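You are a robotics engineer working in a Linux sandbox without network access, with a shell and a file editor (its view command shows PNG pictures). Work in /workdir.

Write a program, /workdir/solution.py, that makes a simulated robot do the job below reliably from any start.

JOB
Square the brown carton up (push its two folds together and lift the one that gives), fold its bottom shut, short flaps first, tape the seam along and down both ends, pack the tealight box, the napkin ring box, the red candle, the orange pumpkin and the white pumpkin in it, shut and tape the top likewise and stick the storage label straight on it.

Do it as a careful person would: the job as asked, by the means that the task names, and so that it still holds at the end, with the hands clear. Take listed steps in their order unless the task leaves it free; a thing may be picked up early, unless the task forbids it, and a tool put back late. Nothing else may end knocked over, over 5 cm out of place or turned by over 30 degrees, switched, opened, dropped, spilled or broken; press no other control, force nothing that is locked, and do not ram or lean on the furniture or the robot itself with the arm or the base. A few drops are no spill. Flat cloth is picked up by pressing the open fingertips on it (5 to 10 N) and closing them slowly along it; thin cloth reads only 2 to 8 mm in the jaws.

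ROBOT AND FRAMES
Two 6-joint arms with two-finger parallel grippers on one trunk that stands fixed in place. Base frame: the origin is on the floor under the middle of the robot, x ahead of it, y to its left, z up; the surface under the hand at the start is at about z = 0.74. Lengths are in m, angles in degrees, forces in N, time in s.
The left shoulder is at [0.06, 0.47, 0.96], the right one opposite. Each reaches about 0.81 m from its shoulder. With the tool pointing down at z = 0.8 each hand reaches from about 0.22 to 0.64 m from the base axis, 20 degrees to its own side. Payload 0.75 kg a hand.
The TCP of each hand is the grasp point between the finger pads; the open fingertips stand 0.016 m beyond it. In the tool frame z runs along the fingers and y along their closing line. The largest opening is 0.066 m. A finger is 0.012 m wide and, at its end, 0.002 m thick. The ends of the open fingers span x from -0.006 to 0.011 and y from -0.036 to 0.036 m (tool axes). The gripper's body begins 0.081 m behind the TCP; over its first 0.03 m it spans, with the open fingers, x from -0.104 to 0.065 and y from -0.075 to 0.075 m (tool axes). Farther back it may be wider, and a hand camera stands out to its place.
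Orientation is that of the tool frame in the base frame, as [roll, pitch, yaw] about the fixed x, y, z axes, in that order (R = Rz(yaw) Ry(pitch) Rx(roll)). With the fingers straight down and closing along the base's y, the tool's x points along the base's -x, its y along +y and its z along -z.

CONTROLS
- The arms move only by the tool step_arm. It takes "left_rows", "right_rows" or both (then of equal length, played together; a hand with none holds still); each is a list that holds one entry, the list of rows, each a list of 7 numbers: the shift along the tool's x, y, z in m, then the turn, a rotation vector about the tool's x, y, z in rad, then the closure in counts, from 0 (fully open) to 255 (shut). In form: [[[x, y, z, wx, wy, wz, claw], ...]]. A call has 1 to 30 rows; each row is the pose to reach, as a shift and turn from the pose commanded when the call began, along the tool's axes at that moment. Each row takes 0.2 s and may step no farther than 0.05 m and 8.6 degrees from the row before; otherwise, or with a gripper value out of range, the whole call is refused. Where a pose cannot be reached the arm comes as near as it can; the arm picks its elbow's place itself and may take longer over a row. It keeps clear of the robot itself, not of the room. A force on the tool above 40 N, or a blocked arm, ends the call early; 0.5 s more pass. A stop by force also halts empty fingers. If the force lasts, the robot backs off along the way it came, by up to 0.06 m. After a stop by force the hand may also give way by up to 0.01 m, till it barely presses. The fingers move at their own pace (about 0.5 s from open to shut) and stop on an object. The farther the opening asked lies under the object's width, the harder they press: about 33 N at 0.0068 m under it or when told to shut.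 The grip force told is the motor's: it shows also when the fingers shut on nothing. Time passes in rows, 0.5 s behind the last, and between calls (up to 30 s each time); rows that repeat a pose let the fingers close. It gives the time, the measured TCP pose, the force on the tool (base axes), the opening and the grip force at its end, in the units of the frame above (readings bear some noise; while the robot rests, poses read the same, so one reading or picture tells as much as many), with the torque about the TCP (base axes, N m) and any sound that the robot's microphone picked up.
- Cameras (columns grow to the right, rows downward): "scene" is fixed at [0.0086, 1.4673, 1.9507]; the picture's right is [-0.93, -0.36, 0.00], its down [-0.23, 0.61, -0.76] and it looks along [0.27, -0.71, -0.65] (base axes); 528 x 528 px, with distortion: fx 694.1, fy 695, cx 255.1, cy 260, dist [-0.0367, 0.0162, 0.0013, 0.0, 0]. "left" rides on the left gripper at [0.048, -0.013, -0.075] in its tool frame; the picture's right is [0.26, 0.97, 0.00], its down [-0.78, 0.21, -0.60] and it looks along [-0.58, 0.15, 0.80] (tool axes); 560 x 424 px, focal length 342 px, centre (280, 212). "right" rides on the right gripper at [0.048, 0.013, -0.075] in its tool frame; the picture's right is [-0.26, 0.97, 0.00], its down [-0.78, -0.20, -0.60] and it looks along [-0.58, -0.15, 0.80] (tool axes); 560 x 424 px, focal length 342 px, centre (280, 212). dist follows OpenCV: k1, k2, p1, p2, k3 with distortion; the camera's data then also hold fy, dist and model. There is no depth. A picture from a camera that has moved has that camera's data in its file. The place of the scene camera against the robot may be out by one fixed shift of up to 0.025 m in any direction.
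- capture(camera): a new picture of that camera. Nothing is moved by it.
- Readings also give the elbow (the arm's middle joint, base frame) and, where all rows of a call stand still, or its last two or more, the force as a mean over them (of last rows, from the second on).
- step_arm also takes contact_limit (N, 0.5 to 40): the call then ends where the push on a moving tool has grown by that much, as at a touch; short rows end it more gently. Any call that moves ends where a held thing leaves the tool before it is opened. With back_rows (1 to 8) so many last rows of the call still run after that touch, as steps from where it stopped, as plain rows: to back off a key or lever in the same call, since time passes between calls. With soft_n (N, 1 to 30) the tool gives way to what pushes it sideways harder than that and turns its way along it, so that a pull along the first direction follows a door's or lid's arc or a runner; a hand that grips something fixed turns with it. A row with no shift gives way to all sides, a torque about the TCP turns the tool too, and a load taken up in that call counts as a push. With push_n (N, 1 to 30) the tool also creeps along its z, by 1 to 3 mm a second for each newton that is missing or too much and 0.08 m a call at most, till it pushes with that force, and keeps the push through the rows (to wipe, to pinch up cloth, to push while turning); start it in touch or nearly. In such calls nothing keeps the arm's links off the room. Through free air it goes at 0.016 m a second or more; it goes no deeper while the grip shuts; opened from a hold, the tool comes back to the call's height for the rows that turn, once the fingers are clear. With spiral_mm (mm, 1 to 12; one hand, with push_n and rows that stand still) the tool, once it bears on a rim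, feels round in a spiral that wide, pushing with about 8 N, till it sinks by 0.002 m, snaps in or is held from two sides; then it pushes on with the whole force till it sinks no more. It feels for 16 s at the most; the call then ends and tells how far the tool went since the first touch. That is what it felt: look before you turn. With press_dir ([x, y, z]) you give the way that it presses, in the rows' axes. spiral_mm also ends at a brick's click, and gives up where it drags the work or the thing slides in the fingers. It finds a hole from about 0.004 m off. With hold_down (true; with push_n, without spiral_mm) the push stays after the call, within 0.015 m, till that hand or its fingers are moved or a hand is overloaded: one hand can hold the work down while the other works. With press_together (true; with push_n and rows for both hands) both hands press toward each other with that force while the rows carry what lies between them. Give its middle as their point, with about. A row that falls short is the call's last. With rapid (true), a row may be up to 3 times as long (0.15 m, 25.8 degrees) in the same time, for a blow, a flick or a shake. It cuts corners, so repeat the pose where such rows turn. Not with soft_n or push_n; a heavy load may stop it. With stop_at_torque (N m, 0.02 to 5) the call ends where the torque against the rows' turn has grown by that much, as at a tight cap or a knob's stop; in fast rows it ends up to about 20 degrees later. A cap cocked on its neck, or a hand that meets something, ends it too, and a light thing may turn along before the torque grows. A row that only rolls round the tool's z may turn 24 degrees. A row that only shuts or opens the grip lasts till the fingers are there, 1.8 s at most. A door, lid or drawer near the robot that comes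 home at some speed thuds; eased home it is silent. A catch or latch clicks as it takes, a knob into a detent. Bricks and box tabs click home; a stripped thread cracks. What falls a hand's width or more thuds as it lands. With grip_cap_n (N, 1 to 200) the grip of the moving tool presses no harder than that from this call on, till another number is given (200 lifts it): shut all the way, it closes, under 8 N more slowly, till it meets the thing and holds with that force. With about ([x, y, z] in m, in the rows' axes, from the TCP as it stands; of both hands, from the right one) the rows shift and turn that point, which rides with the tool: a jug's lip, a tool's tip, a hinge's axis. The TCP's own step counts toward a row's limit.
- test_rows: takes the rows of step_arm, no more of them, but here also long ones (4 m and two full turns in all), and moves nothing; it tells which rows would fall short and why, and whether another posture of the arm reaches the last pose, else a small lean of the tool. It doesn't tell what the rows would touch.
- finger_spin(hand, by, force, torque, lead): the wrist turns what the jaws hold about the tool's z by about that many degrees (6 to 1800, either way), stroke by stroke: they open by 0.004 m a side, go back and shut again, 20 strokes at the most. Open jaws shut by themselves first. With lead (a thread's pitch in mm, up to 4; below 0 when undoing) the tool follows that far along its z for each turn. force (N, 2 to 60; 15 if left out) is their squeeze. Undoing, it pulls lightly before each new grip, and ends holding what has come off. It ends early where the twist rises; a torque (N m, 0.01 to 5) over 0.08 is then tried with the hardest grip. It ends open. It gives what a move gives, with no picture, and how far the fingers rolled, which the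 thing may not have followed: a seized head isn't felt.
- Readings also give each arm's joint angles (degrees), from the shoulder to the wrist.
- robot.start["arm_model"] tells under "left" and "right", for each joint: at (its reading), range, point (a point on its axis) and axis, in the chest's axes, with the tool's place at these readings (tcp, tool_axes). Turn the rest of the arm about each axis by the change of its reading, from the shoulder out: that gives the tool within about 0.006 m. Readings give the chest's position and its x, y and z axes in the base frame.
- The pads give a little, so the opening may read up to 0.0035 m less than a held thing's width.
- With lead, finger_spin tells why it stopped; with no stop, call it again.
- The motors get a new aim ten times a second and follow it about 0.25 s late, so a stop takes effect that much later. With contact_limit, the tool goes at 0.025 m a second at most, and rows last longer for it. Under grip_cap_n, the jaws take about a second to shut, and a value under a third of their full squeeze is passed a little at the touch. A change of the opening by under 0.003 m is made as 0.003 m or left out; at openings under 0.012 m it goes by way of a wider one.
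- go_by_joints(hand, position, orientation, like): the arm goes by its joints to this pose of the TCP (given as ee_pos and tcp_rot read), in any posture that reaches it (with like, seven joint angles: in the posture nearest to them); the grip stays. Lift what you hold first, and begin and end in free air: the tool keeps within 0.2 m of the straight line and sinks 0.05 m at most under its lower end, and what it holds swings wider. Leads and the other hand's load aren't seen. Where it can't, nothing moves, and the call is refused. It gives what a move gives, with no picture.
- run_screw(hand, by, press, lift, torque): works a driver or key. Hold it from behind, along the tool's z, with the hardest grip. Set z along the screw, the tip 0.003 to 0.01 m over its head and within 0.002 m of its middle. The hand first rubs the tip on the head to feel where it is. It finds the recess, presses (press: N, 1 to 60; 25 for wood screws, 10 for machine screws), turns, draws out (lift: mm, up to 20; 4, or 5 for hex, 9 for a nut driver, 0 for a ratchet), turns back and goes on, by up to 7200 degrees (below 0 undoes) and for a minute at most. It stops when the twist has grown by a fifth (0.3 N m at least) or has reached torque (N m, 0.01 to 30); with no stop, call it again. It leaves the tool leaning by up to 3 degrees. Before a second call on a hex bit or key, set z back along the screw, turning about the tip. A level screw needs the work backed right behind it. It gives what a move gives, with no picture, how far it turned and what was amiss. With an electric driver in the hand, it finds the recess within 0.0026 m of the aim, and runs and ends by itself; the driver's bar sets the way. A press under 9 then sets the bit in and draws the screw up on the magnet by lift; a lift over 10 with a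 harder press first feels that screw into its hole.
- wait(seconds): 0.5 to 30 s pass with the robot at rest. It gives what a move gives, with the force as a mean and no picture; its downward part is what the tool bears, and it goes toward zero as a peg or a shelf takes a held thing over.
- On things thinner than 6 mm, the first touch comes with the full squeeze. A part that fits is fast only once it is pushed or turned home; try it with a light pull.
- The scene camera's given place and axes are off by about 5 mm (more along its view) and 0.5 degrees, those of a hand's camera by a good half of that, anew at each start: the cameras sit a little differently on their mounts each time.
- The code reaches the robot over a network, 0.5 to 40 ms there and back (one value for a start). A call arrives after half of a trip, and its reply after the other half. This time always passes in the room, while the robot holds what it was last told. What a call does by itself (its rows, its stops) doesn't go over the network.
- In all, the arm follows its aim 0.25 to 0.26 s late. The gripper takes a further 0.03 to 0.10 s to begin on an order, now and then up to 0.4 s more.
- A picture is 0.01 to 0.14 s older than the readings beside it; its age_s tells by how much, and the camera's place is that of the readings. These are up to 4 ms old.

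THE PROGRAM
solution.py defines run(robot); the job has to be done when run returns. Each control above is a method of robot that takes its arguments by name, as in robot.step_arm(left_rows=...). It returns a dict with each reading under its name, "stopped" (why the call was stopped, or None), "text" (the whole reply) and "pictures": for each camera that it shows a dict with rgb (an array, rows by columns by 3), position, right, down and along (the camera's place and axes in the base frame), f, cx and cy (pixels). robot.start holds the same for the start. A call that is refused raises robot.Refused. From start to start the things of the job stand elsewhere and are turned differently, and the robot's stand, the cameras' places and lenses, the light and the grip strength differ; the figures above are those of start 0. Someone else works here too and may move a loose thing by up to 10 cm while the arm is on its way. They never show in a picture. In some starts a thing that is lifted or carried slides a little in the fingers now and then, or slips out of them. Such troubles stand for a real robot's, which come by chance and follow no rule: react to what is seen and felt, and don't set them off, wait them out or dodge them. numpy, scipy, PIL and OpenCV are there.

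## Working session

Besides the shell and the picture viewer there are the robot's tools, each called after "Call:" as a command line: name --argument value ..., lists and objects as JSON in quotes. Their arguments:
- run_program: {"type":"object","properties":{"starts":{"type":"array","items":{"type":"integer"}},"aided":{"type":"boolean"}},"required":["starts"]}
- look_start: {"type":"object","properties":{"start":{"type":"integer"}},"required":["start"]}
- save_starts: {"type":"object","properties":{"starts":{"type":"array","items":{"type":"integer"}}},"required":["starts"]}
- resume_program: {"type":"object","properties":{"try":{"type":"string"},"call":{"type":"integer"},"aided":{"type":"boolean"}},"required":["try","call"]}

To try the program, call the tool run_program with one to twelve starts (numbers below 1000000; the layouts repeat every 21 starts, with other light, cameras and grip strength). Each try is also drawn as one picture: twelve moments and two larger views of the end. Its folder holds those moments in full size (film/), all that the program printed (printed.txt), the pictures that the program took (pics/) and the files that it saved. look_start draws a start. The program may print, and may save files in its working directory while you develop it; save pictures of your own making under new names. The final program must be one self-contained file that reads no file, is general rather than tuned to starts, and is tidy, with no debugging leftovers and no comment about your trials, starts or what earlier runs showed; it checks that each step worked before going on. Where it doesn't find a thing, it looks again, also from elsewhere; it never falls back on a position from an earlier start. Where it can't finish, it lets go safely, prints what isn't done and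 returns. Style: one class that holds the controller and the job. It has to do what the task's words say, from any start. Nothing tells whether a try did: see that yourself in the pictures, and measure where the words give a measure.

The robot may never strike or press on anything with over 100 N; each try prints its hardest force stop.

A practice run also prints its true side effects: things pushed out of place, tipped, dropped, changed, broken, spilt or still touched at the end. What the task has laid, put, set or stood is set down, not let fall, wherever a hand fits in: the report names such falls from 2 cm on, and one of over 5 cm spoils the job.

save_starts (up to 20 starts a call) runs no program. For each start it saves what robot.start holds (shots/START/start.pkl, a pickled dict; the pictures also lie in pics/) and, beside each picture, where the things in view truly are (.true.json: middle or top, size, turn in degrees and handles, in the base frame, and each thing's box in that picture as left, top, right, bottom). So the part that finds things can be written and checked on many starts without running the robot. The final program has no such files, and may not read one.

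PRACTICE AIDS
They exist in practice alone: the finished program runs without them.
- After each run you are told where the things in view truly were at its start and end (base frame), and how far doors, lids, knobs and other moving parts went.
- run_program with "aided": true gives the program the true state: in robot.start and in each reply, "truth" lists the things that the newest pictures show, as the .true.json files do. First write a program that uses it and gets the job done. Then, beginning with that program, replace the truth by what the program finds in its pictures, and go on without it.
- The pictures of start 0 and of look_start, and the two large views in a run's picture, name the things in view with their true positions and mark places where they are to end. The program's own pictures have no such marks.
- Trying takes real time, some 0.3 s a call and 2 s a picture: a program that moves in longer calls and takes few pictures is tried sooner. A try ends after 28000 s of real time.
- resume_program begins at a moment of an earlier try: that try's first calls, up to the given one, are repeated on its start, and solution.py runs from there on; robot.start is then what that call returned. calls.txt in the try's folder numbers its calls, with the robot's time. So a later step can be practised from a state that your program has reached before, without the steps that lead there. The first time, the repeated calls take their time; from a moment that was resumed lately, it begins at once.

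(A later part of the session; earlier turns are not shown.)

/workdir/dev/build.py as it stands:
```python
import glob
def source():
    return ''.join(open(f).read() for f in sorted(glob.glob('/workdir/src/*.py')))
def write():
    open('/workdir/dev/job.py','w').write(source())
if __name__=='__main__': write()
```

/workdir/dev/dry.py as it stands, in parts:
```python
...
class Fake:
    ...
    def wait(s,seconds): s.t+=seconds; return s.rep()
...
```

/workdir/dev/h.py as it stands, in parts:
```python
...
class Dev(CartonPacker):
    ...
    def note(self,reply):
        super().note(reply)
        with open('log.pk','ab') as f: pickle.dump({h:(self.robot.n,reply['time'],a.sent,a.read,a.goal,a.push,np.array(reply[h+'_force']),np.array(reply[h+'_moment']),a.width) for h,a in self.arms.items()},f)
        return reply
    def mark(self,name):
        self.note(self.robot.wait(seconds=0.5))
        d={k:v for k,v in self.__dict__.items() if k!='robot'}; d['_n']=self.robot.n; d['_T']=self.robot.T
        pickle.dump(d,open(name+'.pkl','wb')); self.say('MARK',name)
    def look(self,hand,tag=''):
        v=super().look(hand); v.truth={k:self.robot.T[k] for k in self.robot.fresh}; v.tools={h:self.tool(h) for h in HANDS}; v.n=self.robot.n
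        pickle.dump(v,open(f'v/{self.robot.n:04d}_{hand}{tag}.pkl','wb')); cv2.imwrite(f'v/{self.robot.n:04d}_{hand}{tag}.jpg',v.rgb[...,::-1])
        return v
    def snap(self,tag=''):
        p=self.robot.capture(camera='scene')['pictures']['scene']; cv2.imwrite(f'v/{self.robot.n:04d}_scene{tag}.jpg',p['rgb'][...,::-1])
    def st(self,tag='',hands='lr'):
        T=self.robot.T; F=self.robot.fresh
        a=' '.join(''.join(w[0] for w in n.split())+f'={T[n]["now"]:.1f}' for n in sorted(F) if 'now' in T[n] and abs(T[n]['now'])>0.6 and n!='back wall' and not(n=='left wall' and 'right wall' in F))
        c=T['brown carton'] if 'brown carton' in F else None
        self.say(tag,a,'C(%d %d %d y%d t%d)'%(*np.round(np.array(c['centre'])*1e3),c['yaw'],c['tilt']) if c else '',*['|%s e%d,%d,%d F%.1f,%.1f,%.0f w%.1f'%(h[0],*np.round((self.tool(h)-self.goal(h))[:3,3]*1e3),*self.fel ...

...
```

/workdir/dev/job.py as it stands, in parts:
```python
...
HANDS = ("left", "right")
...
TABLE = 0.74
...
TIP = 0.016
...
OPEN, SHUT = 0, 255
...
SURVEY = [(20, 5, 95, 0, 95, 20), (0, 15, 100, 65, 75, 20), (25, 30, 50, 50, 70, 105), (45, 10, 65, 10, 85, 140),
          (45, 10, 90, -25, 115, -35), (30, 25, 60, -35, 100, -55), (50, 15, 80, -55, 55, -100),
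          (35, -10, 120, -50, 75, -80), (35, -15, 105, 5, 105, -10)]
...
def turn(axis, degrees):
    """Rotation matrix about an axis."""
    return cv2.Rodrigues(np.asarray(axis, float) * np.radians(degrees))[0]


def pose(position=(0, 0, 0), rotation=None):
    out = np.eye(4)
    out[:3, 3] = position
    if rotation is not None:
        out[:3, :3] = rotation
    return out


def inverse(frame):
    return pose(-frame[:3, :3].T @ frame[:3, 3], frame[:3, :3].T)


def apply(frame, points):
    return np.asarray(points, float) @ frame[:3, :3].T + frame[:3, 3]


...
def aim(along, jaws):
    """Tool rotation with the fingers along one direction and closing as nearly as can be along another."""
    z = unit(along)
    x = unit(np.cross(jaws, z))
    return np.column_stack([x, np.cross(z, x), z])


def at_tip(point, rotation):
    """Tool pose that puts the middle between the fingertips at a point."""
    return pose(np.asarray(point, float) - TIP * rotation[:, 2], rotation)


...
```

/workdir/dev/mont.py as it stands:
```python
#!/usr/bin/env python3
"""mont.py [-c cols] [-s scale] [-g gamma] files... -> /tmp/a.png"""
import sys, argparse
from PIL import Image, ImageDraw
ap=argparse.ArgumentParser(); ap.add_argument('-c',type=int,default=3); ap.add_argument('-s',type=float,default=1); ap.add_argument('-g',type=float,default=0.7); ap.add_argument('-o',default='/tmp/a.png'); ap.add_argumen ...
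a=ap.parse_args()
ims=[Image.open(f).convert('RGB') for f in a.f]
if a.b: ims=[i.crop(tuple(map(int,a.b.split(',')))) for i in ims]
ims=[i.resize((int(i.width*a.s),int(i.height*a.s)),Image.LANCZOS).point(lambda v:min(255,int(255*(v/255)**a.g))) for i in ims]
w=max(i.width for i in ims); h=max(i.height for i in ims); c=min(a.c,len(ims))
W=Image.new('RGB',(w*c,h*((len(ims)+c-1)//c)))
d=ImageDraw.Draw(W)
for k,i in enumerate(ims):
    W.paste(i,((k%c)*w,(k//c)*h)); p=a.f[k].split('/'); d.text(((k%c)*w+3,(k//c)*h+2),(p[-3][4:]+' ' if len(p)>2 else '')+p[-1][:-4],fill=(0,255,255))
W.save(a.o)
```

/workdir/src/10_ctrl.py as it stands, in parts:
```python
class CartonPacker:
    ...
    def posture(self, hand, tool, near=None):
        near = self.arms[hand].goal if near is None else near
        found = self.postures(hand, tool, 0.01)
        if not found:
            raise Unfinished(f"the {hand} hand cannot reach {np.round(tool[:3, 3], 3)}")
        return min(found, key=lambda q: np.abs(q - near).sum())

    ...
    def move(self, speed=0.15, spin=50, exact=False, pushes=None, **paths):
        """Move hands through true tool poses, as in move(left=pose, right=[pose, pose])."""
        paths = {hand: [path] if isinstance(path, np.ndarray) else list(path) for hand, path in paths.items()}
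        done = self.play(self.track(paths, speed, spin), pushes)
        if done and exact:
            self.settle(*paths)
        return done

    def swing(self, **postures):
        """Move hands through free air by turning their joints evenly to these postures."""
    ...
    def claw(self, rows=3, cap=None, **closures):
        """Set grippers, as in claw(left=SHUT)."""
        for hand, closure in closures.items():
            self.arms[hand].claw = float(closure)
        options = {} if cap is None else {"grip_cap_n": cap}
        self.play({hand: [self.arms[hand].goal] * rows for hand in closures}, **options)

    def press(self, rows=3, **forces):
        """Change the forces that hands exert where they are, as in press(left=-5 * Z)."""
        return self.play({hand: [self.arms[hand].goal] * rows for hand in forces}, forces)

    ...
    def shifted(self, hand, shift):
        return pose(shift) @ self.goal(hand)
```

```bash
cd /workdir && rm /tmp/a.png; python3 dev/mont.py -c 3 -s 0.8 -g 0.7 runs/023_start5/v/*.jpg
```

```text
(no output)
```

View /tmp/a.png

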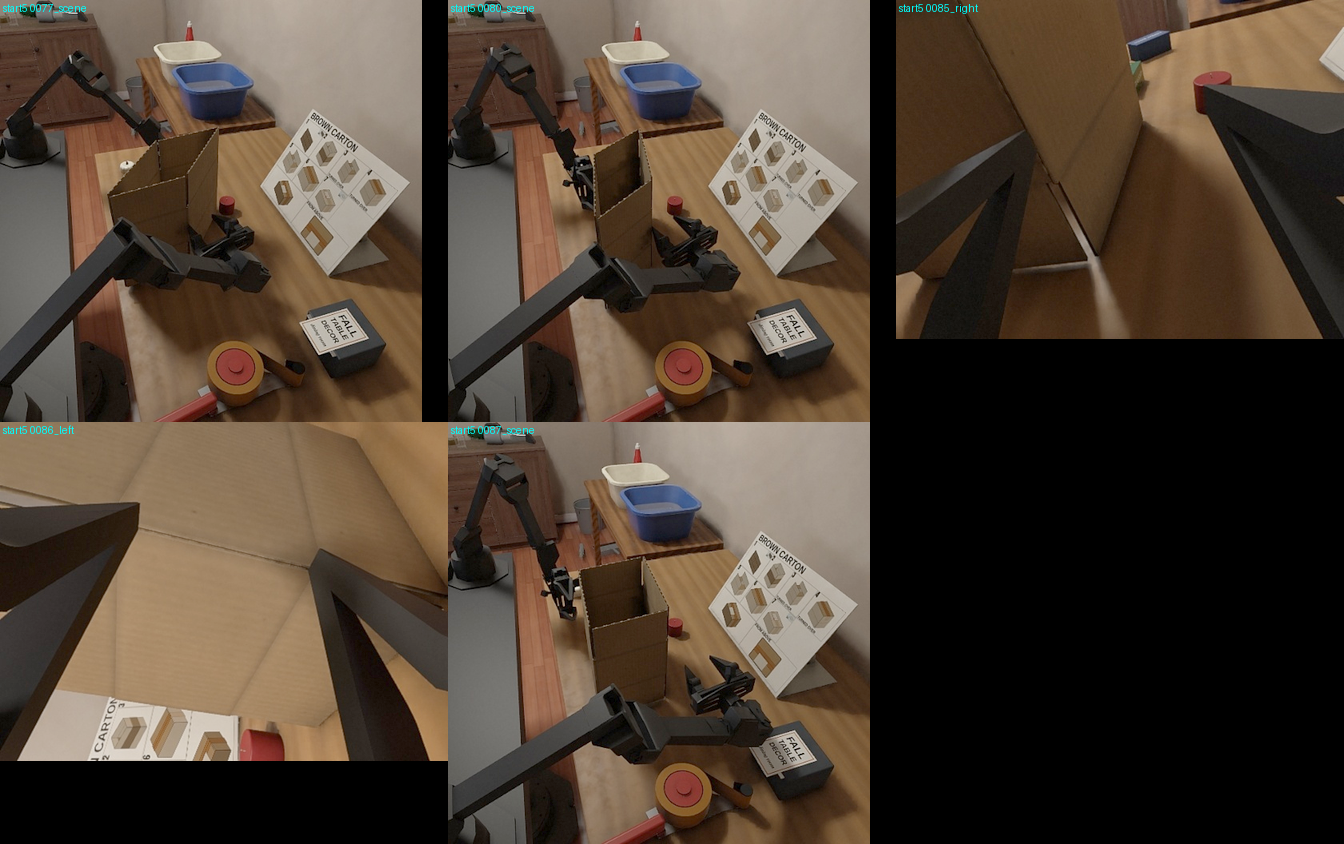

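```bash
cd /workdir && cp solution.py dev/x_stand.py
cat > solution.py <<'E'
import sys; sys.path.insert(0,'/workdir/dev')
from h import *
def run(robot):
    J=Dev(robot,'023_start5/U')
    for h in HANDS: J.arms[h].point=TIP*Z
    B=J.box=pose([0.4425,-0.054,TABLE+0.141],turn(Z,1.5))
    def sf(h,a,r,t,up=0):
        a=np.radians(a); p=np.array([0,-0.122+r*np.sin(a)-0.006*np.cos(a),0.052+r*np.cos(a)+0.005*np.sin(a)+up])
        return B@pose(rotation=turn(Z,0 if h=='right' else 180))@at_tip(p,turn(X,t)@aim(-Z,-X))
    J.move(left=J.shifted('left',[0,0.03,0.1]),right=J.shifted('right',[-0.05,-0.06,0.1]))
    q={h:J.posture(h,sf(h,-50,0.08,45),np.radians([30,10,100,0,60,0])) for h in HANDS}; print([np.degrees(J.arms[h].goal) for h in HANDS],[np.degrees(v) for v in q.values()])
    J.swing(**q); J.look('left'); J.look('right')
    for a,r,t in ((-10,0.06,45),(20,0.06,45),(45,0.06,40),(70,0.055,35),(90,0.05,30),(110,0.05,25),(130,0.045,22)):
        if not J.move(**{h:sf(h,a,r,t) for h in HANDS},speed=0.04): break
        J.st(a)
    J.snap()
    J.move(**{h:sf(h,90,0.03,25,0.11) for h in HANDS},speed=0.08); J.st('off'); J.look('left'); J.look('right')
    J.mark('short')
    J.note(J.robot.wait(seconds=10)); J.st()
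E
python3 dev/dry.py -v 2>&1 | grep -v '^\[[0-9]' | tail -5
```

```text
dry ok 27
resumed 88 96.2 0.0
[array([ 31.2266,  13.4081, 135.7661, 126.0874,  69.9934, -63.441 ]), array([  0.4673,  45.4587,  74.6085,  81.4589, 100.4263,  58.6058])] [array([ 27.0459,  14.8156,  94.5666,  47.6146,  56.1384, -82.3667]), array([ 11.4655,  11.7837,  99.2765,  45.269 ,  69.9762, -99.7241])]
```

Call:
resume_program --try "023_start5" --call 88 --aided true

```text
start 5: the program ran to its end; ended at 125 s after 17 calls; force stops 0; side effects: none; picture: runs/024_start5/film.png
truly, at the start (base frame, m): brown carton middle [0.45, -0.015, 0.742], turned -90.0 degrees; tealight box middle [0.5, 0.196, 0.758], turned 86.0 degrees; brown carton inside top [0.4, -0.015, 0.828], turned -90.0 degrees; napkin ring box middle [0.525, 0.389, 0.76], turned -142.0 degrees; red candle middle [0.638, 0.074, 0.761], turned 150.0 degrees; orange pumpkin middle [0.412, 0.186, 0.762], turned -51.0 degrees; white pumpkin middle [0.377, 0.388, 0.762], turned 151.0 degrees; storage label middle [0.675, -0.44, 0.815], turned -90.0 degrees; brown carton back bottom flap middle [0.351, -0.185, 0.752], turned to 0.0 degrees (shut 90.0, open 0.0); brown carton front bottom flap middle [0.351, -0.015, 0.742], turned to 0.0 degrees (shut 90.0, open 0.0); brown carton right bottom flap middle [0.355, -0.22, 0.745], turned to -0.0 degrees (shut 90.0, open 0.0); brown carton left bottom flap middle [0.355, 0.02, 0.749], turned to 0.0 degrees (shut 90.0, open 0.0); brown carton back wall middle [0.45, -0.185, 0.752], turned to 178.0 degrees (shut 90.0, open 0.0); brown carton left wall middle [0.45, 0.02, 0.749], turned to 2.0 degrees (shut 90.0, open 0.0); brown carton right wall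 middle [0.45, -0.22, 0.745], turned to 2.0 degrees (shut 90.0, open 0.0); brown carton back top flap middle [0.549, -0.185, 0.752], turned to 0.0 degrees (shut 90.0, open 0.0)
truly, at the end (base frame, m): brown carton middle [0.348, -0.056, 0.881], turned -95.0 degrees; brown carton inside top [0.434, -0.063, 0.931], turned -95.0 degrees; napkin ring box middle [0.525, 0.389, 0.76], turned -142.0 degrees; red candle middle [0.638, 0.074, 0.761], turned 150.0 degrees; white pumpkin middle [0.377, 0.388, 0.762], turned 151.0 degrees; storage label middle [0.675, -0.44, 0.815], turned -90.0 degrees; brown carton right bottom flap middle [0.426, -0.149, 0.961], turned to 49.6 degrees (shut 90.0, open 0.0); brown carton left bottom flap middle [0.443, 0.023, 0.953], turned to 62.5 degrees (shut 90.0, open 0.0); brown carton back bottom flap middle [0.522, -0.064, 0.98], turned to -0.2 degrees (shut 90.0, open 0.0); brown carton front bottom flap middle [0.347, -0.056, 0.98], turned to -1.5 degrees (shut 90.0, open 0.0); brown carton right wall middle [0.425, -0.182, 0.881], turned to 92.1 degrees (shut 90.0, open 0.0); brown carton left wall middle [0.445, 0.061, 0.881], turned to 92.1 degrees (shut 90.0, open 0.0); brown carton back wall middle [0.521, -0.064, 0.881], turned to 87.9 degrees (shut 90.0, open 0.0); brown carton right top flap middle [0.425, -0.182, 0.787], turned to -0.0 degrees (shut 90.0, open 0.0); brown carton left top flap middle [0.445, 0.061, 0.787], turned to 0.0 degrees (shut 90.0, open 0.0); brown carton back top flap middle [0.522, -0.064, 0.783], turned to -0.6 degrees (shut 90.0, open 0.0)
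truly, parts that move: brown carton back bottom flap turns from 90 (shut) to 0 (open) degrees: 0 at the start, -3.8 to 0 on the way, -0.2 at the end; brown carton front bottom flap turns from 90 (shut) to 0 (open) degrees: 0 at the start, -4.5 to 0.3 on the way, -1.5 at the end; brown carton right bottom flap turns from 90 (shut) to 0 (open) degrees: -0 at the start, -0 to 98.4 on the way, 49.6 at the end; brown carton left bottom flap turns from 90 (shut) to 0 (open) degrees: 0 at the start, 0 to 122.5 on the way, 62.5 at the end; brown carton back wall turns from 90 (shut) to 0 (open) degrees: 178 at the start, 45 to 178 on the way, 87.9 at the end; brown carton left wall turns from 90 (shut) to 0 (open) degrees: 2 at the start, 2 to 135 on the way, 92.1 at the end; brown carton right wall turns from 90 (shut) to 0 (open) degrees: 2 at the start, 2 to 135 on the way, 92.1 at the end; brown carton back top flap turns from 90 (shut) to 0 (open) degrees: 0 at the start, -1.3 to 0.3 on the way, -0.6 at the end
resumed 88 96.2 96.2
[array([ 31.2266,  13.4081, 135.7661, 126.0874,  69.9934, -63.441 ]), array([  0.4673,  45.4587,  74.6085,  81.4589, 100.4263,  58.6058])] [array([ 27.0459,  14.8156,  94.5666,  47.6146,  56.1384, -82.3667]), array([ 11.4655,  11.7837,  99.2765,  45.269 ,  69.9762, -99.7241])]
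[93 104s] -10 rw=100.2 C(357 -69 881 y-93 t90) |l e-1,0,0 F0.1,-0.1,-3 w65.9 |r e1,-1,0 F-1.3,-1.6,4 w65.9
[94 105s] 20 lbf=9.2 rbf=8.6 rw=96.0 C(357 -60 881 y-95 t90) |l e6,6,1 F-0.4,2.2,1 w65.9 |r e5,-7,0 F-0.5,-2.5,4 w65.9
[95 106s] 45 bbf=-0.8 fbf=-0.9 lbf=27.9 rbf=28.3 rw=96.0 C(357 -60 881 y-95 t90) |l e12,12,3 F0.6,2.8,5 w65.9 |r e11,-13,2 F-1.2,-4.8,5 w65.9
[96 108s] 70 bbf=-3.8 btf=-1.1 fbf=-4.5 ftf=2.0 lbf=50.2 rbf=53.7 rw=95.6 C(354 -59 881 y-95 t90) |l e9,6,11 F-1.2,3.7,12 w65.8 |r e8,-6,9 F-2.0,-4.2,12 w65.9
[97 109s] 90 bbf=-1.7 btf=-1.3 fbf=-2.4 ftf=4.8 lbf=72.9 rbf=75.8 rw=92.6 C(349 -58 881 y-95 t90) |l e1,-3,12 F-2.2,2.8,15 w65.8 |r e6,0,12 F-1.4,-2.3,17 w65.9
[98 110s] 110 bbf=-1.3 fbf=-1.5 ftf=5.0 lbf=98.6 rbf=92.1 rw=92.1 C(349 -57 881 y-94 t90) |l e0,-6,8 F-1.5,1.4,13 w65.9 |r e7,0,16 F-1.7,-2.9,23 w65.9
[99 111s] 130 fbf=-1.5 ftf=3.9 lbf=122.5 rbf=98.4 rw=92.1 C(350 -57 881 y-94 t90) |l e-4,-7,6 F-1.6,0.8,13 w65.9 |r e8,7,26 F-3.0,-3.0,28 w65.9
[101 113s] off fbf=-1.5 ftf=1.9 lbf=62.5 rbf=49.6 rw=92.1 C(348 -56 881 y-95 t90) |l e-2,1,1 F2.5,-3.3,-7 w65.9 |r e0,2,0 F1.8,2.1,-7 w65.9
[104 114s] MARK short
[105 125s]  fbf=-1.5 lbf=62.5 rbf=49.6 rw=92.1 C(348 -56 881 y-95 t90) |l e-2,0,2 F2.0,-2.9,-7 w65.9 |r e0,2,0 F1.7,2.0,-7 w65.9
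```

```bash
cd /workdir && rm /tmp/a.png; python3 dev/mont.py -c 3 -s 0.8 -g 0.7 runs/024_start5/v/*.jpg
```

```text
(no output)
```

View /tmp/a.png

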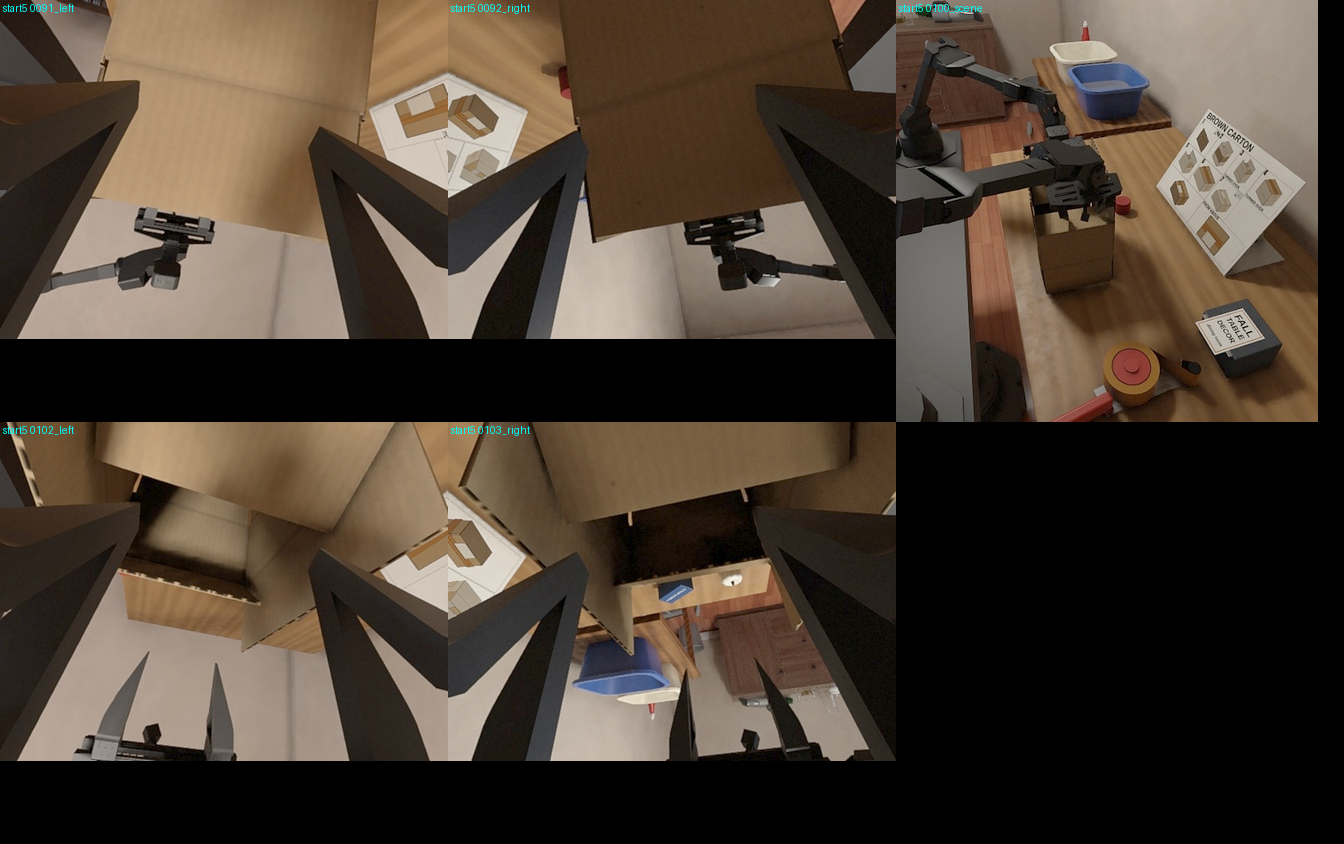

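```bash
cd /workdir && cat >> dev/h.py <<'E'
def true_box(J,off=(-0.001,0.005,0)):
    T=J.robot.T; l,r=np.array(T['left wall']['centre']),np.array(T['right wall']['centre']); d=l-r
    return pose((l+r)/2+off,turn(Z,np.degrees(np.arctan2(-d[0],d[1]))))
E
cat > solution.py <<'E'
import sys; sys.path.insert(0,'/workdir/dev')
from h import *
def run(robot):
    J=Dev(robot,'024_start5/short')
    B=true_box(J)
    def sf(h,a,r,t,up=0):
        a=np.radians(a); p=np.array([0,-0.122+r*np.sin(a)-0.006*np.cos(a),0.052+r*np.cos(a)+0.005*np.sin(a)+up])
        return B@pose(rotation=turn(Z,0 if h=='right' else 180))@at_tip(p,turn(X,t)@aim(-Z,-X))
    for hold in (0.5,5,25):
        for a,r,t in ((50,0.06,25),(80,0.06,22),(100,0.055,22),(120,0.05,22),(138,0.045,18)):
            if not J.move(**{h:sf(h,a,r,t) for h in HANDS},speed=0.05): break
            if hold==5 or a==138: J.st(a)
        J.note(J.robot.wait(seconds=hold)); J.st('held')
        J.move(**{h:sf(h,90,0.03,22,0.07) for h in HANDS},speed=0.08); J.st('off')
    J.mark('short')
    J.note(J.robot.wait(seconds=20)); J.st()
E
python3 dev/dry.py -v 2>&1 | grep -v '^\[[0-9]' | tail -5
```

```text
dry ok 74
resumed 104 114.1 0.0
```

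Call:
resume_program --try "024_start5" --call 104 --aided true

```text
start 5: the program ran to its end; ended at 191 s after 23 calls; force stops 0; side effects: none; picture: runs/025_start5/film.png
truly, at the start (base frame, m): brown carton middle [0.45, -0.015, 0.742], turned -90.0 degrees; tealight box middle [0.5, 0.196, 0.758], turned 86.0 degrees; brown carton inside top [0.4, -0.015, 0.828], turned -90.0 degrees; napkin ring box middle [0.525, 0.389, 0.76], turned -142.0 degrees; red candle middle [0.638, 0.074, 0.761], turned 150.0 degrees; orange pumpkin middle [0.412, 0.186, 0.762], turned -51.0 degrees; white pumpkin middle [0.377, 0.388, 0.762], turned 151.0 degrees; storage label middle [0.675, -0.44, 0.815], turned -90.0 degrees; brown carton back bottom flap middle [0.351, -0.185, 0.752], turned to 0.0 degrees (shut 90.0, open 0.0); brown carton front bottom flap middle [0.351, -0.015, 0.742], turned to 0.0 degrees (shut 90.0, open 0.0); brown carton right bottom flap middle [0.355, -0.22, 0.745], turned to -0.0 degrees (shut 90.0, open 0.0); brown carton left bottom flap middle [0.355, 0.02, 0.749], turned to 0.0 degrees (shut 90.0, open 0.0); brown carton back wall middle [0.45, -0.185, 0.752], turned to 178.0 degrees (shut 90.0, open 0.0); brown carton left wall middle [0.45, 0.02, 0.749], turned to 2.0 degrees (shut 90.0, open 0.0); brown carton right wall middle [0.45, -0.22, 0.745], turned to 2.0 degrees (shut 90.0, open 0.0); brown carton back top flap middle [0.549, -0.185, 0.752], turned to 0.0 degrees (shut 90.0, open 0.0)
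truly, at the end (base frame, m): brown carton middle [0.346, -0.05, 0.881], turned -95.0 degrees; brown carton inside top [0.432, -0.057, 0.931], turned -95.0 degrees; napkin ring box middle [0.525, 0.389, 0.76], turned -142.0 degrees; red candle middle [0.638, 0.074, 0.761], turned 150.0 degrees; white pumpkin middle [0.377, 0.388, 0.762], turned 151.0 degrees; storage label middle [0.675, -0.44, 0.815], turned -90.0 degrees; brown carton left bottom flap middle [0.438, 0.021, 0.941], turned to 79.7 degrees (shut 90.0, open 0.0); brown carton right bottom flap middle [0.426, -0.137, 0.938], turned to 84.2 degrees (shut 90.0, open 0.0); brown carton back bottom flap middle [0.519, -0.067, 0.98], turned to -0.2 degrees (shut 90.0, open 0.0); brown carton front bottom flap middle [0.345, -0.05, 0.98], turned to -1.4 degrees (shut 90.0, open 0.0); brown carton right wall middle [0.422, -0.18, 0.881], turned to 89.2 degrees (shut 90.0, open 0.0); brown carton left wall middle [0.442, 0.063, 0.881], turned to 89.2 degrees (shut 90.0, open 0.0); brown carton back wall middle [0.519, -0.067, 0.881], turned to 90.8 degrees (shut 90.0, open 0.0); brown carton right top flap middle [0.422, -0.18, 0.787], turned to -0.0 degrees (shut 90.0, open 0.0); brown carton left top flap middle [0.442, 0.063, 0.787], turned to 0.0 degrees (shut 90.0, open 0.0); brown carton back top flap middle [0.518, -0.067, 0.783], turned to 0.6 degrees (shut 90.0, open 0.0)
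truly, parts that move: brown carton back bottom flap turns from 90 (shut) to 0 (open) degrees: 0 at the start, -3.8 to 0 on the way, -0.2 at the end; brown carton front bottom flap turns from 90 (shut) to 0 (open) degrees: 0 at the start, -4.5 to 0.3 on the way, -1.4 at the end; brown carton right bottom flap turns from 90 (shut) to 0 (open) degrees: -0 at the start, -0 to 138.3 on the way, 84.2 at the end; brown carton left bottom flap turns from 90 (shut) to 0 (open) degrees: 0 at the start, 0 to 131.3 on the way, 79.7 at the end; brown carton back wall turns from 90 (shut) to 0 (open) degrees: 178 at the start, 79.8 to 178 on the way, 90.8 at the end; brown carton left wall turns from 90 (shut) to 0 (open) degrees: 2 at the start, 2 to 100.2 on the way, 89.2 at the end; brown carton right wall turns from 90 (shut) to 0 (open) degrees: 2 at the start, 2 to 100.2 on the way, 89.2 at the end; brown carton back top flap turns from 90 (shut) to 0 (open) degrees: 0 at the start, -1.1 to 0.6 on the way, 0.6 at the end
resumed 104 114.1 114.1
[109 121s] 138 fbf=-1.5 lbf=130.0 rbf=134.1 rw=91.3 C(346 -54 881 y-95 t90) |l e-6,-8,5 F-1.0,-0.2,12 w65.9 |r e-2,8,5 F-2.0,-0.6,20 w65.9
[110 122s] held fbf=-1.5 lbf=130.4 rbf=134.6 rw=91.3 C(346 -54 881 y-95 t90) |l e-6,-8,5 F-1.2,0.1,12 w65.9 |r e-2,8,5 F-1.9,-0.5,18 w65.9
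[111 124s] off fbf=-1.4 lbf=70.4 rbf=72.3 rw=90.2 C(348 -54 881 y-95 t90) |l e-1,1,-2 F3.1,-3.9,-9 w65.9 |r e0,0,0 F2.0,2.0,-7 w65.9
[112 125s] 50 fbf=-1.4 lbf=70.4 rbf=72.3 rw=90.2 C(348 -54 881 y-95 t90) |l e-1,-1,2 F1.0,-1.4,-7 w65.9 |r e1,-1,2 F-0.5,-0.9,1 w65.9
[113 126s] 80 fbf=-1.4 lbf=72.8 rbf=75.5 rw=90.2 C(348 -54 881 y-95 t90) |l e1,1,2 F-1.2,2.0,7 w65.9 |r e1,0,2 F-1.4,-1.7,6 w65.9
[114 127s] 100 fbf=-1.4 lbf=92.0 rbf=97.6 rw=89.9 C(348 -53 881 y-95 t90) |l e-1,-2,6 F-0.3,-0.1,-1 w65.9 |r e-1,3,3 F-1.3,-0.6,5 w65.9
[115 128s] 120 fbf=-1.4 lbf=112.8 rbf=118.5 rw=89.6 C(345 -53 881 y-95 t90) |l e-5,-6,6 F-0.8,-0.5,3 w65.9 |r e-2,5,3 F-1.0,0.5,1 w65.9
[116 129s] 138 fbf=-1.4 lbf=129.1 rbf=135.8 rw=89.6 C(345 -53 881 y-95 t90) |l e-6,-8,6 F-0.3,-1.2,7 w65.9 |r e-3,7,3 F-1.9,-0.5,17 w65.9
[117 135s] held fbf=-1.4 lbf=129.5 rbf=136.5 rw=89.6 C(345 -53 881 y-95 t90) |l e-6,-8,6 F0.2,-1.8,5 w65.9 |r e-3,6,3 F-1.7,-0.3,15 w65.9
[118 137s] off fbf=-1.4 lbf=77.1 rbf=81.7 rw=89.3 C(346 -52 881 y-95 t90) |l e-1,0,0 F1.4,-1.8,-4 w65.9 |r e0,1,0 F1.2,1.5,-8 w65.9
[123 142s] 138 fbf=-1.4 lbf=131.1 rbf=137.1 rw=89.3 C(345 -51 881 y-95 t90) |l e-5,-7,4 F0.2,-1.7,7 w65.9 |r e-2,6,4 F-1.0,0.2,13 w65.9
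[124 168s] held fbf=-1.4 lbf=131.3 rbf=138.3 rw=89.3 C(345 -51 881 y-95 t90) |l e-5,-7,4 F0.6,-2.2,3 w65.9 |r e-3,6,2 F-0.8,0.4,11 w65.9
[125 170s] off fbf=-1.4 lbf=79.7 rbf=84.2 rw=89.2 C(346 -50 881 y-95 t90) |l e-1,-1,-1 F1.0,-1.7,-5 w65.9 |r e1,0,1 F1.1,1.1,-7 w65.9
[126 171s] MARK short
[127 192s]  fbf=-1.4 lbf=79.7 rbf=84.2 rw=89.2 C(346 -50 881 y-95 t90) |l e-1,-1,0 F0.9,-1.5,-4 w65.9 |r e1,0,1 F1.0,1.1,-7 w65.9
```

```bash
cd /workdir
cat > solution.py <<'E'
import sys; sys.path.insert(0,'/workdir/dev')
from h import *
def run(robot):
    J=Dev(robot,'025_start5/short')
    B=true_box(J)
    def lfp(h,a,r,y,t,up=0):
        a=np.radians(a); p=np.array([0.087-r*np.sin(a)+0.005*np.cos(a),-y,0.056+r*np.cos(a)+0.005*np.sin(a)+up])
        return B@pose(rotation=turn(Z,0 if h=='right' else 180))@at_tip(p,turn(X,t)@aim(-Z,-X))
    for h in HANDS: J.arms[h].claw=240
    J.move(**{h:[J.shifted(h,0.03*Z),lfp(h,-25,0.075,0.01,40,0.05),lfp(h,-25,0.075,0.0,40)] for h in HANDS})
    for a,r,y in ((20,0.07,0),(45,0.065,0.005),(70,0.06,0.025),(90,0.055,0.04),(95,0.055,0.04)):
        if not J.move(**{h:lfp(h,a,r,y,40) for h in HANDS},speed=0.04): return
        J.st(a)
    J.snap()
    J.note(J.robot.wait(seconds=6)); J.st('held')
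    J.move(**{h:lfp(h,90,0.03,0.08,35,0.1) for h in HANDS},speed=0.08); J.claw(left=OPEN,right=100); J.look('left'); J.look('right'); J.st('off')
    J.mark('long')
    G=pose([0.34-0.0014,-0.489+0.004,0.769],turn(Z,10))
    H=J.H=pose([0.058,0,0.011],aim(-Z,Y)); RO=np.array([0.243,-0.033,0])
    J.swing(right=J.posture('right',pose([0,0,0.15])@G@H,np.radians(SURVEY[0])))
    J.move(right=G@H,exact=True,speed=0.08); J.claw(right=SHUT)
    J.arms['right'].point=apply(inverse(H),RO); J.arms['right'].load=(0.35,apply(inverse(H),[0.125,0.01,0]))
    J.move(right=J.shifted('right',[-0.03,0,0.25]),speed=0.08)
    B=true_box(J)
    def gun(p,al):
        R=turn(X,-al)@np.column_stack([-Z,-Y,-X]); return B@pose(np.array(p)-R@RO,R)@H
    q=J.posture('right',gun([0,-0.2,0.03],0)); print(np.degrees(q)); J.swing(right=q)
    def hold(z): return B@pose(rotation=turn(Z,180))@at_tip([0,-0.06,z],turn(X,40)@aim(-Z,-X))
    J.move(left=hold(0.13),exact=True)
    for z in (0.09,0.07,0.063): J.move(left=hold(z),speed=0.03); J.st(z,'l')
    for f in (8,14): J.press(left=-f*Z); J.st(f,'l')
    J.look('left'); J.look('right'); J.snap(); J.st(); print(J.robot.T['red tape gun'])
    J.mark('held')
E
python3 dev/dry.py -v 2>&1 | grep -v '^\[[0-9]* [0-9]*s' | tail -5
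```

```text
    swing = np.degrees(np.abs(self.posture(hand, end, tracks[hand][-1]) - tracks[hand][-1]).max())
                              ~~~~~~~~~~~~^^^^^^^^^^^^^^^^^^^^^^^^^^^^^
  File "/workdir/dev/job.py", line 238, in posture
    raise Unfinished(f"the {hand} hand cannot reach {np.round(tool[:3, 3], 3)}")
job.Unfinished: the right hand cannot reach [ 0.552 -0.084  1.065]
```

```bash
cd /workdir && sed -i 's/lfp(h,-25,0.075,0.01,40,0.05),lfp(h,-25,0.075,0.0,40)/lfp(h,-10,0.075,0.01,50,0.03),lfp(h,-10,0.075,0.0,50)/; s/lfp(h,a,r,y,40)/lfp(h,a,r,y,50-a\/9)/; s/at_tip(p,turn(X,t)@aim/at_tip(p,turn(Z,-12 if h=="right" else 12)@turn(X,t)@aim/' solution.py; python3 dev/dry.py -v 2>&1 | grep -v '^\[[0-9]* [0-9]*s' | tail -3
```

```text
[  55.1814  -11.1901  135.5973 -111.6873   66.8817  -51.9938]
{'name': 'red tape gun', 'centre': [0.429, -0.456, 0.769], 'size': [0.307, 0.125, 0.058], 'yaw': 10.0, 'tilt': 0, 'foot_top_z': [0.74, 0.798], 'handles': [[0.34, -0.489, 0.769]]}
```

Call:
resume_program --try "025_start5" --call 126 --aided true

```text
start 5: the program ran to its end; ended at 179 s after 5 calls; force stops 1, the hardest at 41 N; side effects: decor carton back bottom is still touched; decor carton front bottom is still touched; picture: runs/026_start5/film.png
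truly, at the start (base frame, m): brown carton middle [0.45, -0.015, 0.742], turned -90.0 degrees; tealight box middle [0.5, 0.196, 0.758], turned 86.0 degrees; brown carton inside top [0.4, -0.015, 0.828], turned -90.0 degrees; napkin ring box middle [0.525, 0.389, 0.76], turned -142.0 degrees; red candle middle [0.638, 0.074, 0.761], turned 150.0 degrees; orange pumpkin middle [0.412, 0.186, 0.762], turned -51.0 degrees; white pumpkin middle [0.377, 0.388, 0.762], turned 151.0 degrees; storage label middle [0.675, -0.44, 0.815], turned -90.0 degrees; brown carton back bottom flap middle [0.351, -0.185, 0.752], turned to 0.0 degrees (shut 90.0, open 0.0); brown carton front bottom flap middle [0.351, -0.015, 0.742], turned to 0.0 degrees (shut 90.0, open 0.0); brown carton right bottom flap middle [0.355, -0.22, 0.745], turned to -0.0 degrees (shut 90.0, open 0.0); brown carton left bottom flap middle [0.355, 0.02, 0.749], turned to 0.0 degrees (shut 90.0, open 0.0); brown carton back wall middle [0.45, -0.185, 0.752], turned to 178.0 degrees (shut 90.0, open 0.0); brown carton left wall middle [0.45, 0.02, 0.749], turned to 2.0 degrees (shut 90.0, open 0.0); brown carton right wall middle [0.45, -0.22, 0.745], turned to 2.0 degrees (shut 90.0, open 0.0); brown carton back top flap middle [0.549, -0.185, 0.752], turned to 0.0 degrees (shut 90.0, open 0.0)
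truly, at the end (base frame, m): brown carton middle [0.351, -0.06, 0.882], turned -108.0 degrees; brown carton inside top [0.434, -0.087, 0.931], turned -108.0 degrees; napkin ring box middle [0.525, 0.389, 0.76], turned -142.0 degrees; red candle middle [0.638, 0.074, 0.761], turned 150.0 degrees; storage label middle [0.675, -0.44, 0.815], turned -90.0 degrees; brown carton front bottom flap middle [0.358, -0.062, 0.98], turned to 9.6 degrees (shut 90.0, open 0.0); brown carton back bottom flap middle [0.502, -0.111, 0.978], turned to 20.3 degrees (shut 90.0, open 0.0); brown carton left bottom flap middle [0.458, -0.013, 0.94], turned to 81.7 degrees (shut 90.0, open 0.0); brown carton right bottom flap middle [0.409, -0.163, 0.938], turned to 84.3 degrees (shut 90.0, open 0.0); brown carton back wall middle [0.516, -0.116, 0.882], turned to 90.5 degrees (shut 90.0, open 0.0); brown carton left wall middle [0.472, 0.028, 0.882], turned to 89.5 degrees (shut 90.0, open 0.0); brown carton right wall middle [0.395, -0.204, 0.881], turned to 89.5 degrees (shut 90.0, open 0.0); brown carton front top flap middle [0.353, -0.06, 0.783], turned to 1.6 degrees (shut 90.0, open 0.0); brown carton left top flap middle [0.472, 0.028, 0.787], turned to 0.0 degrees (shut 90.0, open 0.0); brown carton back top flap middle [0.516, -0.116, 0.783], turned to -0.5 degrees (shut 90.0, open 0.0); brown carton right top flap middle [0.395, -0.203, 0.787], turned to -0.0 degrees (shut 90.0, open 0.0)
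truly, parts that move: brown carton back bottom flap turns from 90 (shut) to 0 (open) degrees: 0 at the start, -0.2 to 20.6 on the way, 20.3 at the end; brown carton front bottom flap turns from 90 (shut) to 0 (open) degrees: 0 at the start, -1.5 to 14.2 on the way, 9.6 at the end; brown carton right bottom flap turns from 90 (shut) to 0 (open) degrees: -0 at the start, -0 to 138.3 on the way, 84.3 at the end; brown carton left bottom flap turns from 90 (shut) to 0 (open) degrees: 0 at the start, 0 to 131.3 on the way, 81.7 at the end; brown carton back wall turns from 90 (shut) to 0 (open) degrees: 178 at the start, 87.9 to 178 on the way, 90.5 at the end; brown carton left wall turns from 90 (shut) to 0 (open) degrees: 2 at the start, 2 to 92.1 on the way, 89.5 at the end; brown carton right wall turns from 90 (shut) to 0 (open) degrees: 2 at the start, 2 to 92.1 on the way, 89.5 at the end; brown carton back top flap turns from 90 (shut) to 0 (open) degrees: 0 at the start, -2 to 0.6 on the way, -0.5 at the end
resumed 126 170.9 170.9
[128 175s] 20 bbf=14.6 fbf=12.9 ftf=1.8 lbf=79.7 rbf=84.1 rw=89.8 C(344 -53 881 y-97 t90) |l e-11,-5,2 F-2.0,0.6,5 w3.4 |r e14,-11,10 F-0.4,-3.2,4 w2.2
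[129 176s] 45 bbf=16.4 fbf=14.2 ftf=2.9 lbf=80.1 rbf=84.0 rw=89.7 C(347 -58 881 y-102 t90) |l e-27,-17,17 F-5.8,3.1,13 w2.2 |r e34,-28,27 F-1.9,-8.5,16 w0.8
[130 178s] 70 bbf=20.6 btf=-2.0 fbf=13.3 ftf=3.4 lbf=81.0 rbf=84.2 rw=89.4 C(346 -58 881 y-107 t90) |l e-46,-30,21 F-9.3,3.7,20 w2.0 |r e36,-19,49 F-6.9,-11.7,31 w0.7
[131] !! step_arm stopped in row 4 (right hand): the force on the tool passed its limit at 41 N (the readings are from after the stop); the commanded pose is now the measured one []
```

```bash
cd /workdir && cp solution.py dev/x_long.py; rm /tmp/a.png; python3 dev/mont.py -c 3 -s 0.8 -g 0.7 runs/026_start5/v/*.jpg
```

```text
Traceback (most recent call last):
  File "/workdir/dev/mont.py", line 7, in <module>
    ims=[Image.open(f).convert('RGB') for f in a.f]
         ~~~~~~~~~~^^^
FileNotFoundError: [Errno 2] No such file or directory: 'runs/026_start5/v/*.jpg'
```

View /tmp/a.png

```text
The path /tmp/a.png does not exist. Please provide a valid path.
```

```bash
cd /workdir
cat > solution.py <<'E'
import sys; sys.path.insert(0,'/workdir/dev')
from h import *
def run(robot):
    J=Dev(robot,'025_start5/short')
    B=true_box(J)
    def wedge(z,x=0.002): return B@at_tip([x,0,0.052+z],turn(Y,-10)@aim(-Z,Y))
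    def far(a,r,y=0.085,up=0):
        a=np.radians(a); p=np.array([0.087-r*np.sin(a)+0.005*np.cos(a),y,0.056+r*np.cos(a)+0.005*np.sin(a)+up])
        return B@at_tip(p,turn(X,-55)@aim(-Z,X))
    def near(a,r,y=-0.05,up=0):
        a=np.radians(a); p=np.array([-0.087+r*np.sin(a)-0.006*np.cos(a),y,0.056+r*np.cos(a)+0.005*np.sin(a)+up])
        return B@at_tip(p,turn(Z,20)@turn(Y,-40)@aim(-Z,Y))
    J.arms['left'].claw=240
    J.move(left=[J.shifted('left',0.05*Z),far(-12,0.075,up=0.05),far(-12,0.075)],right=J.shifted('right',0.04*Z))
    J.move(right=wedge(0.12))
    J.move(right=wedge(0.03),exact=True); J.look('right')
    for z in (0.005,-0.008,-0.018):
        if not J.move(right=wedge(z),speed=0.03): return
        J.st(z,'r')
    for a,r in ((20,0.07),(45,0.065)):
        if not J.move(left=far(a,r),speed=0.04): return
        J.st(a)
    J.snap()
    J.move(right=wedge(0.12,-0.02),left=far(52,0.065),speed=0.08); J.st('out')
    for a,r in ((70,0.06),(92,0.055)):
        if not J.move(left=far(a,r),speed=0.04): return
        J.st(a,'l')
    J.move(right=[near(-15,0.075,up=0.04),near(-15,0.075)])
    for a,r in ((20,0.07),(45,0.065),(70,0.06),(92,0.055)):
        if not J.move(right=near(a,r),speed=0.04): return
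        J.st(a)
    J.note(J.robot.wait(seconds=6)); J.st('held'); J.snap()
    J.move(**{h:J.shifted(h,0.1*Z) for h in HANDS},speed=0.08); J.claw(left=OPEN,right=100); J.look('left'); J.look('right'); J.st('off')
    J.mark('long')
E
sed -n '/G=pose/,$p' dev/x_long.py >> solution.py; python3 dev/dry.py 2>&1 | tail -3
```

```text
  File "/workdir/dev/job.py", line 238, in posture
    raise Unfinished(f"the {hand} hand cannot reach {np.round(tool[:3, 3], 3)}")
job.Unfinished: the left hand cannot reach [0.442 0.042 1.073]
```

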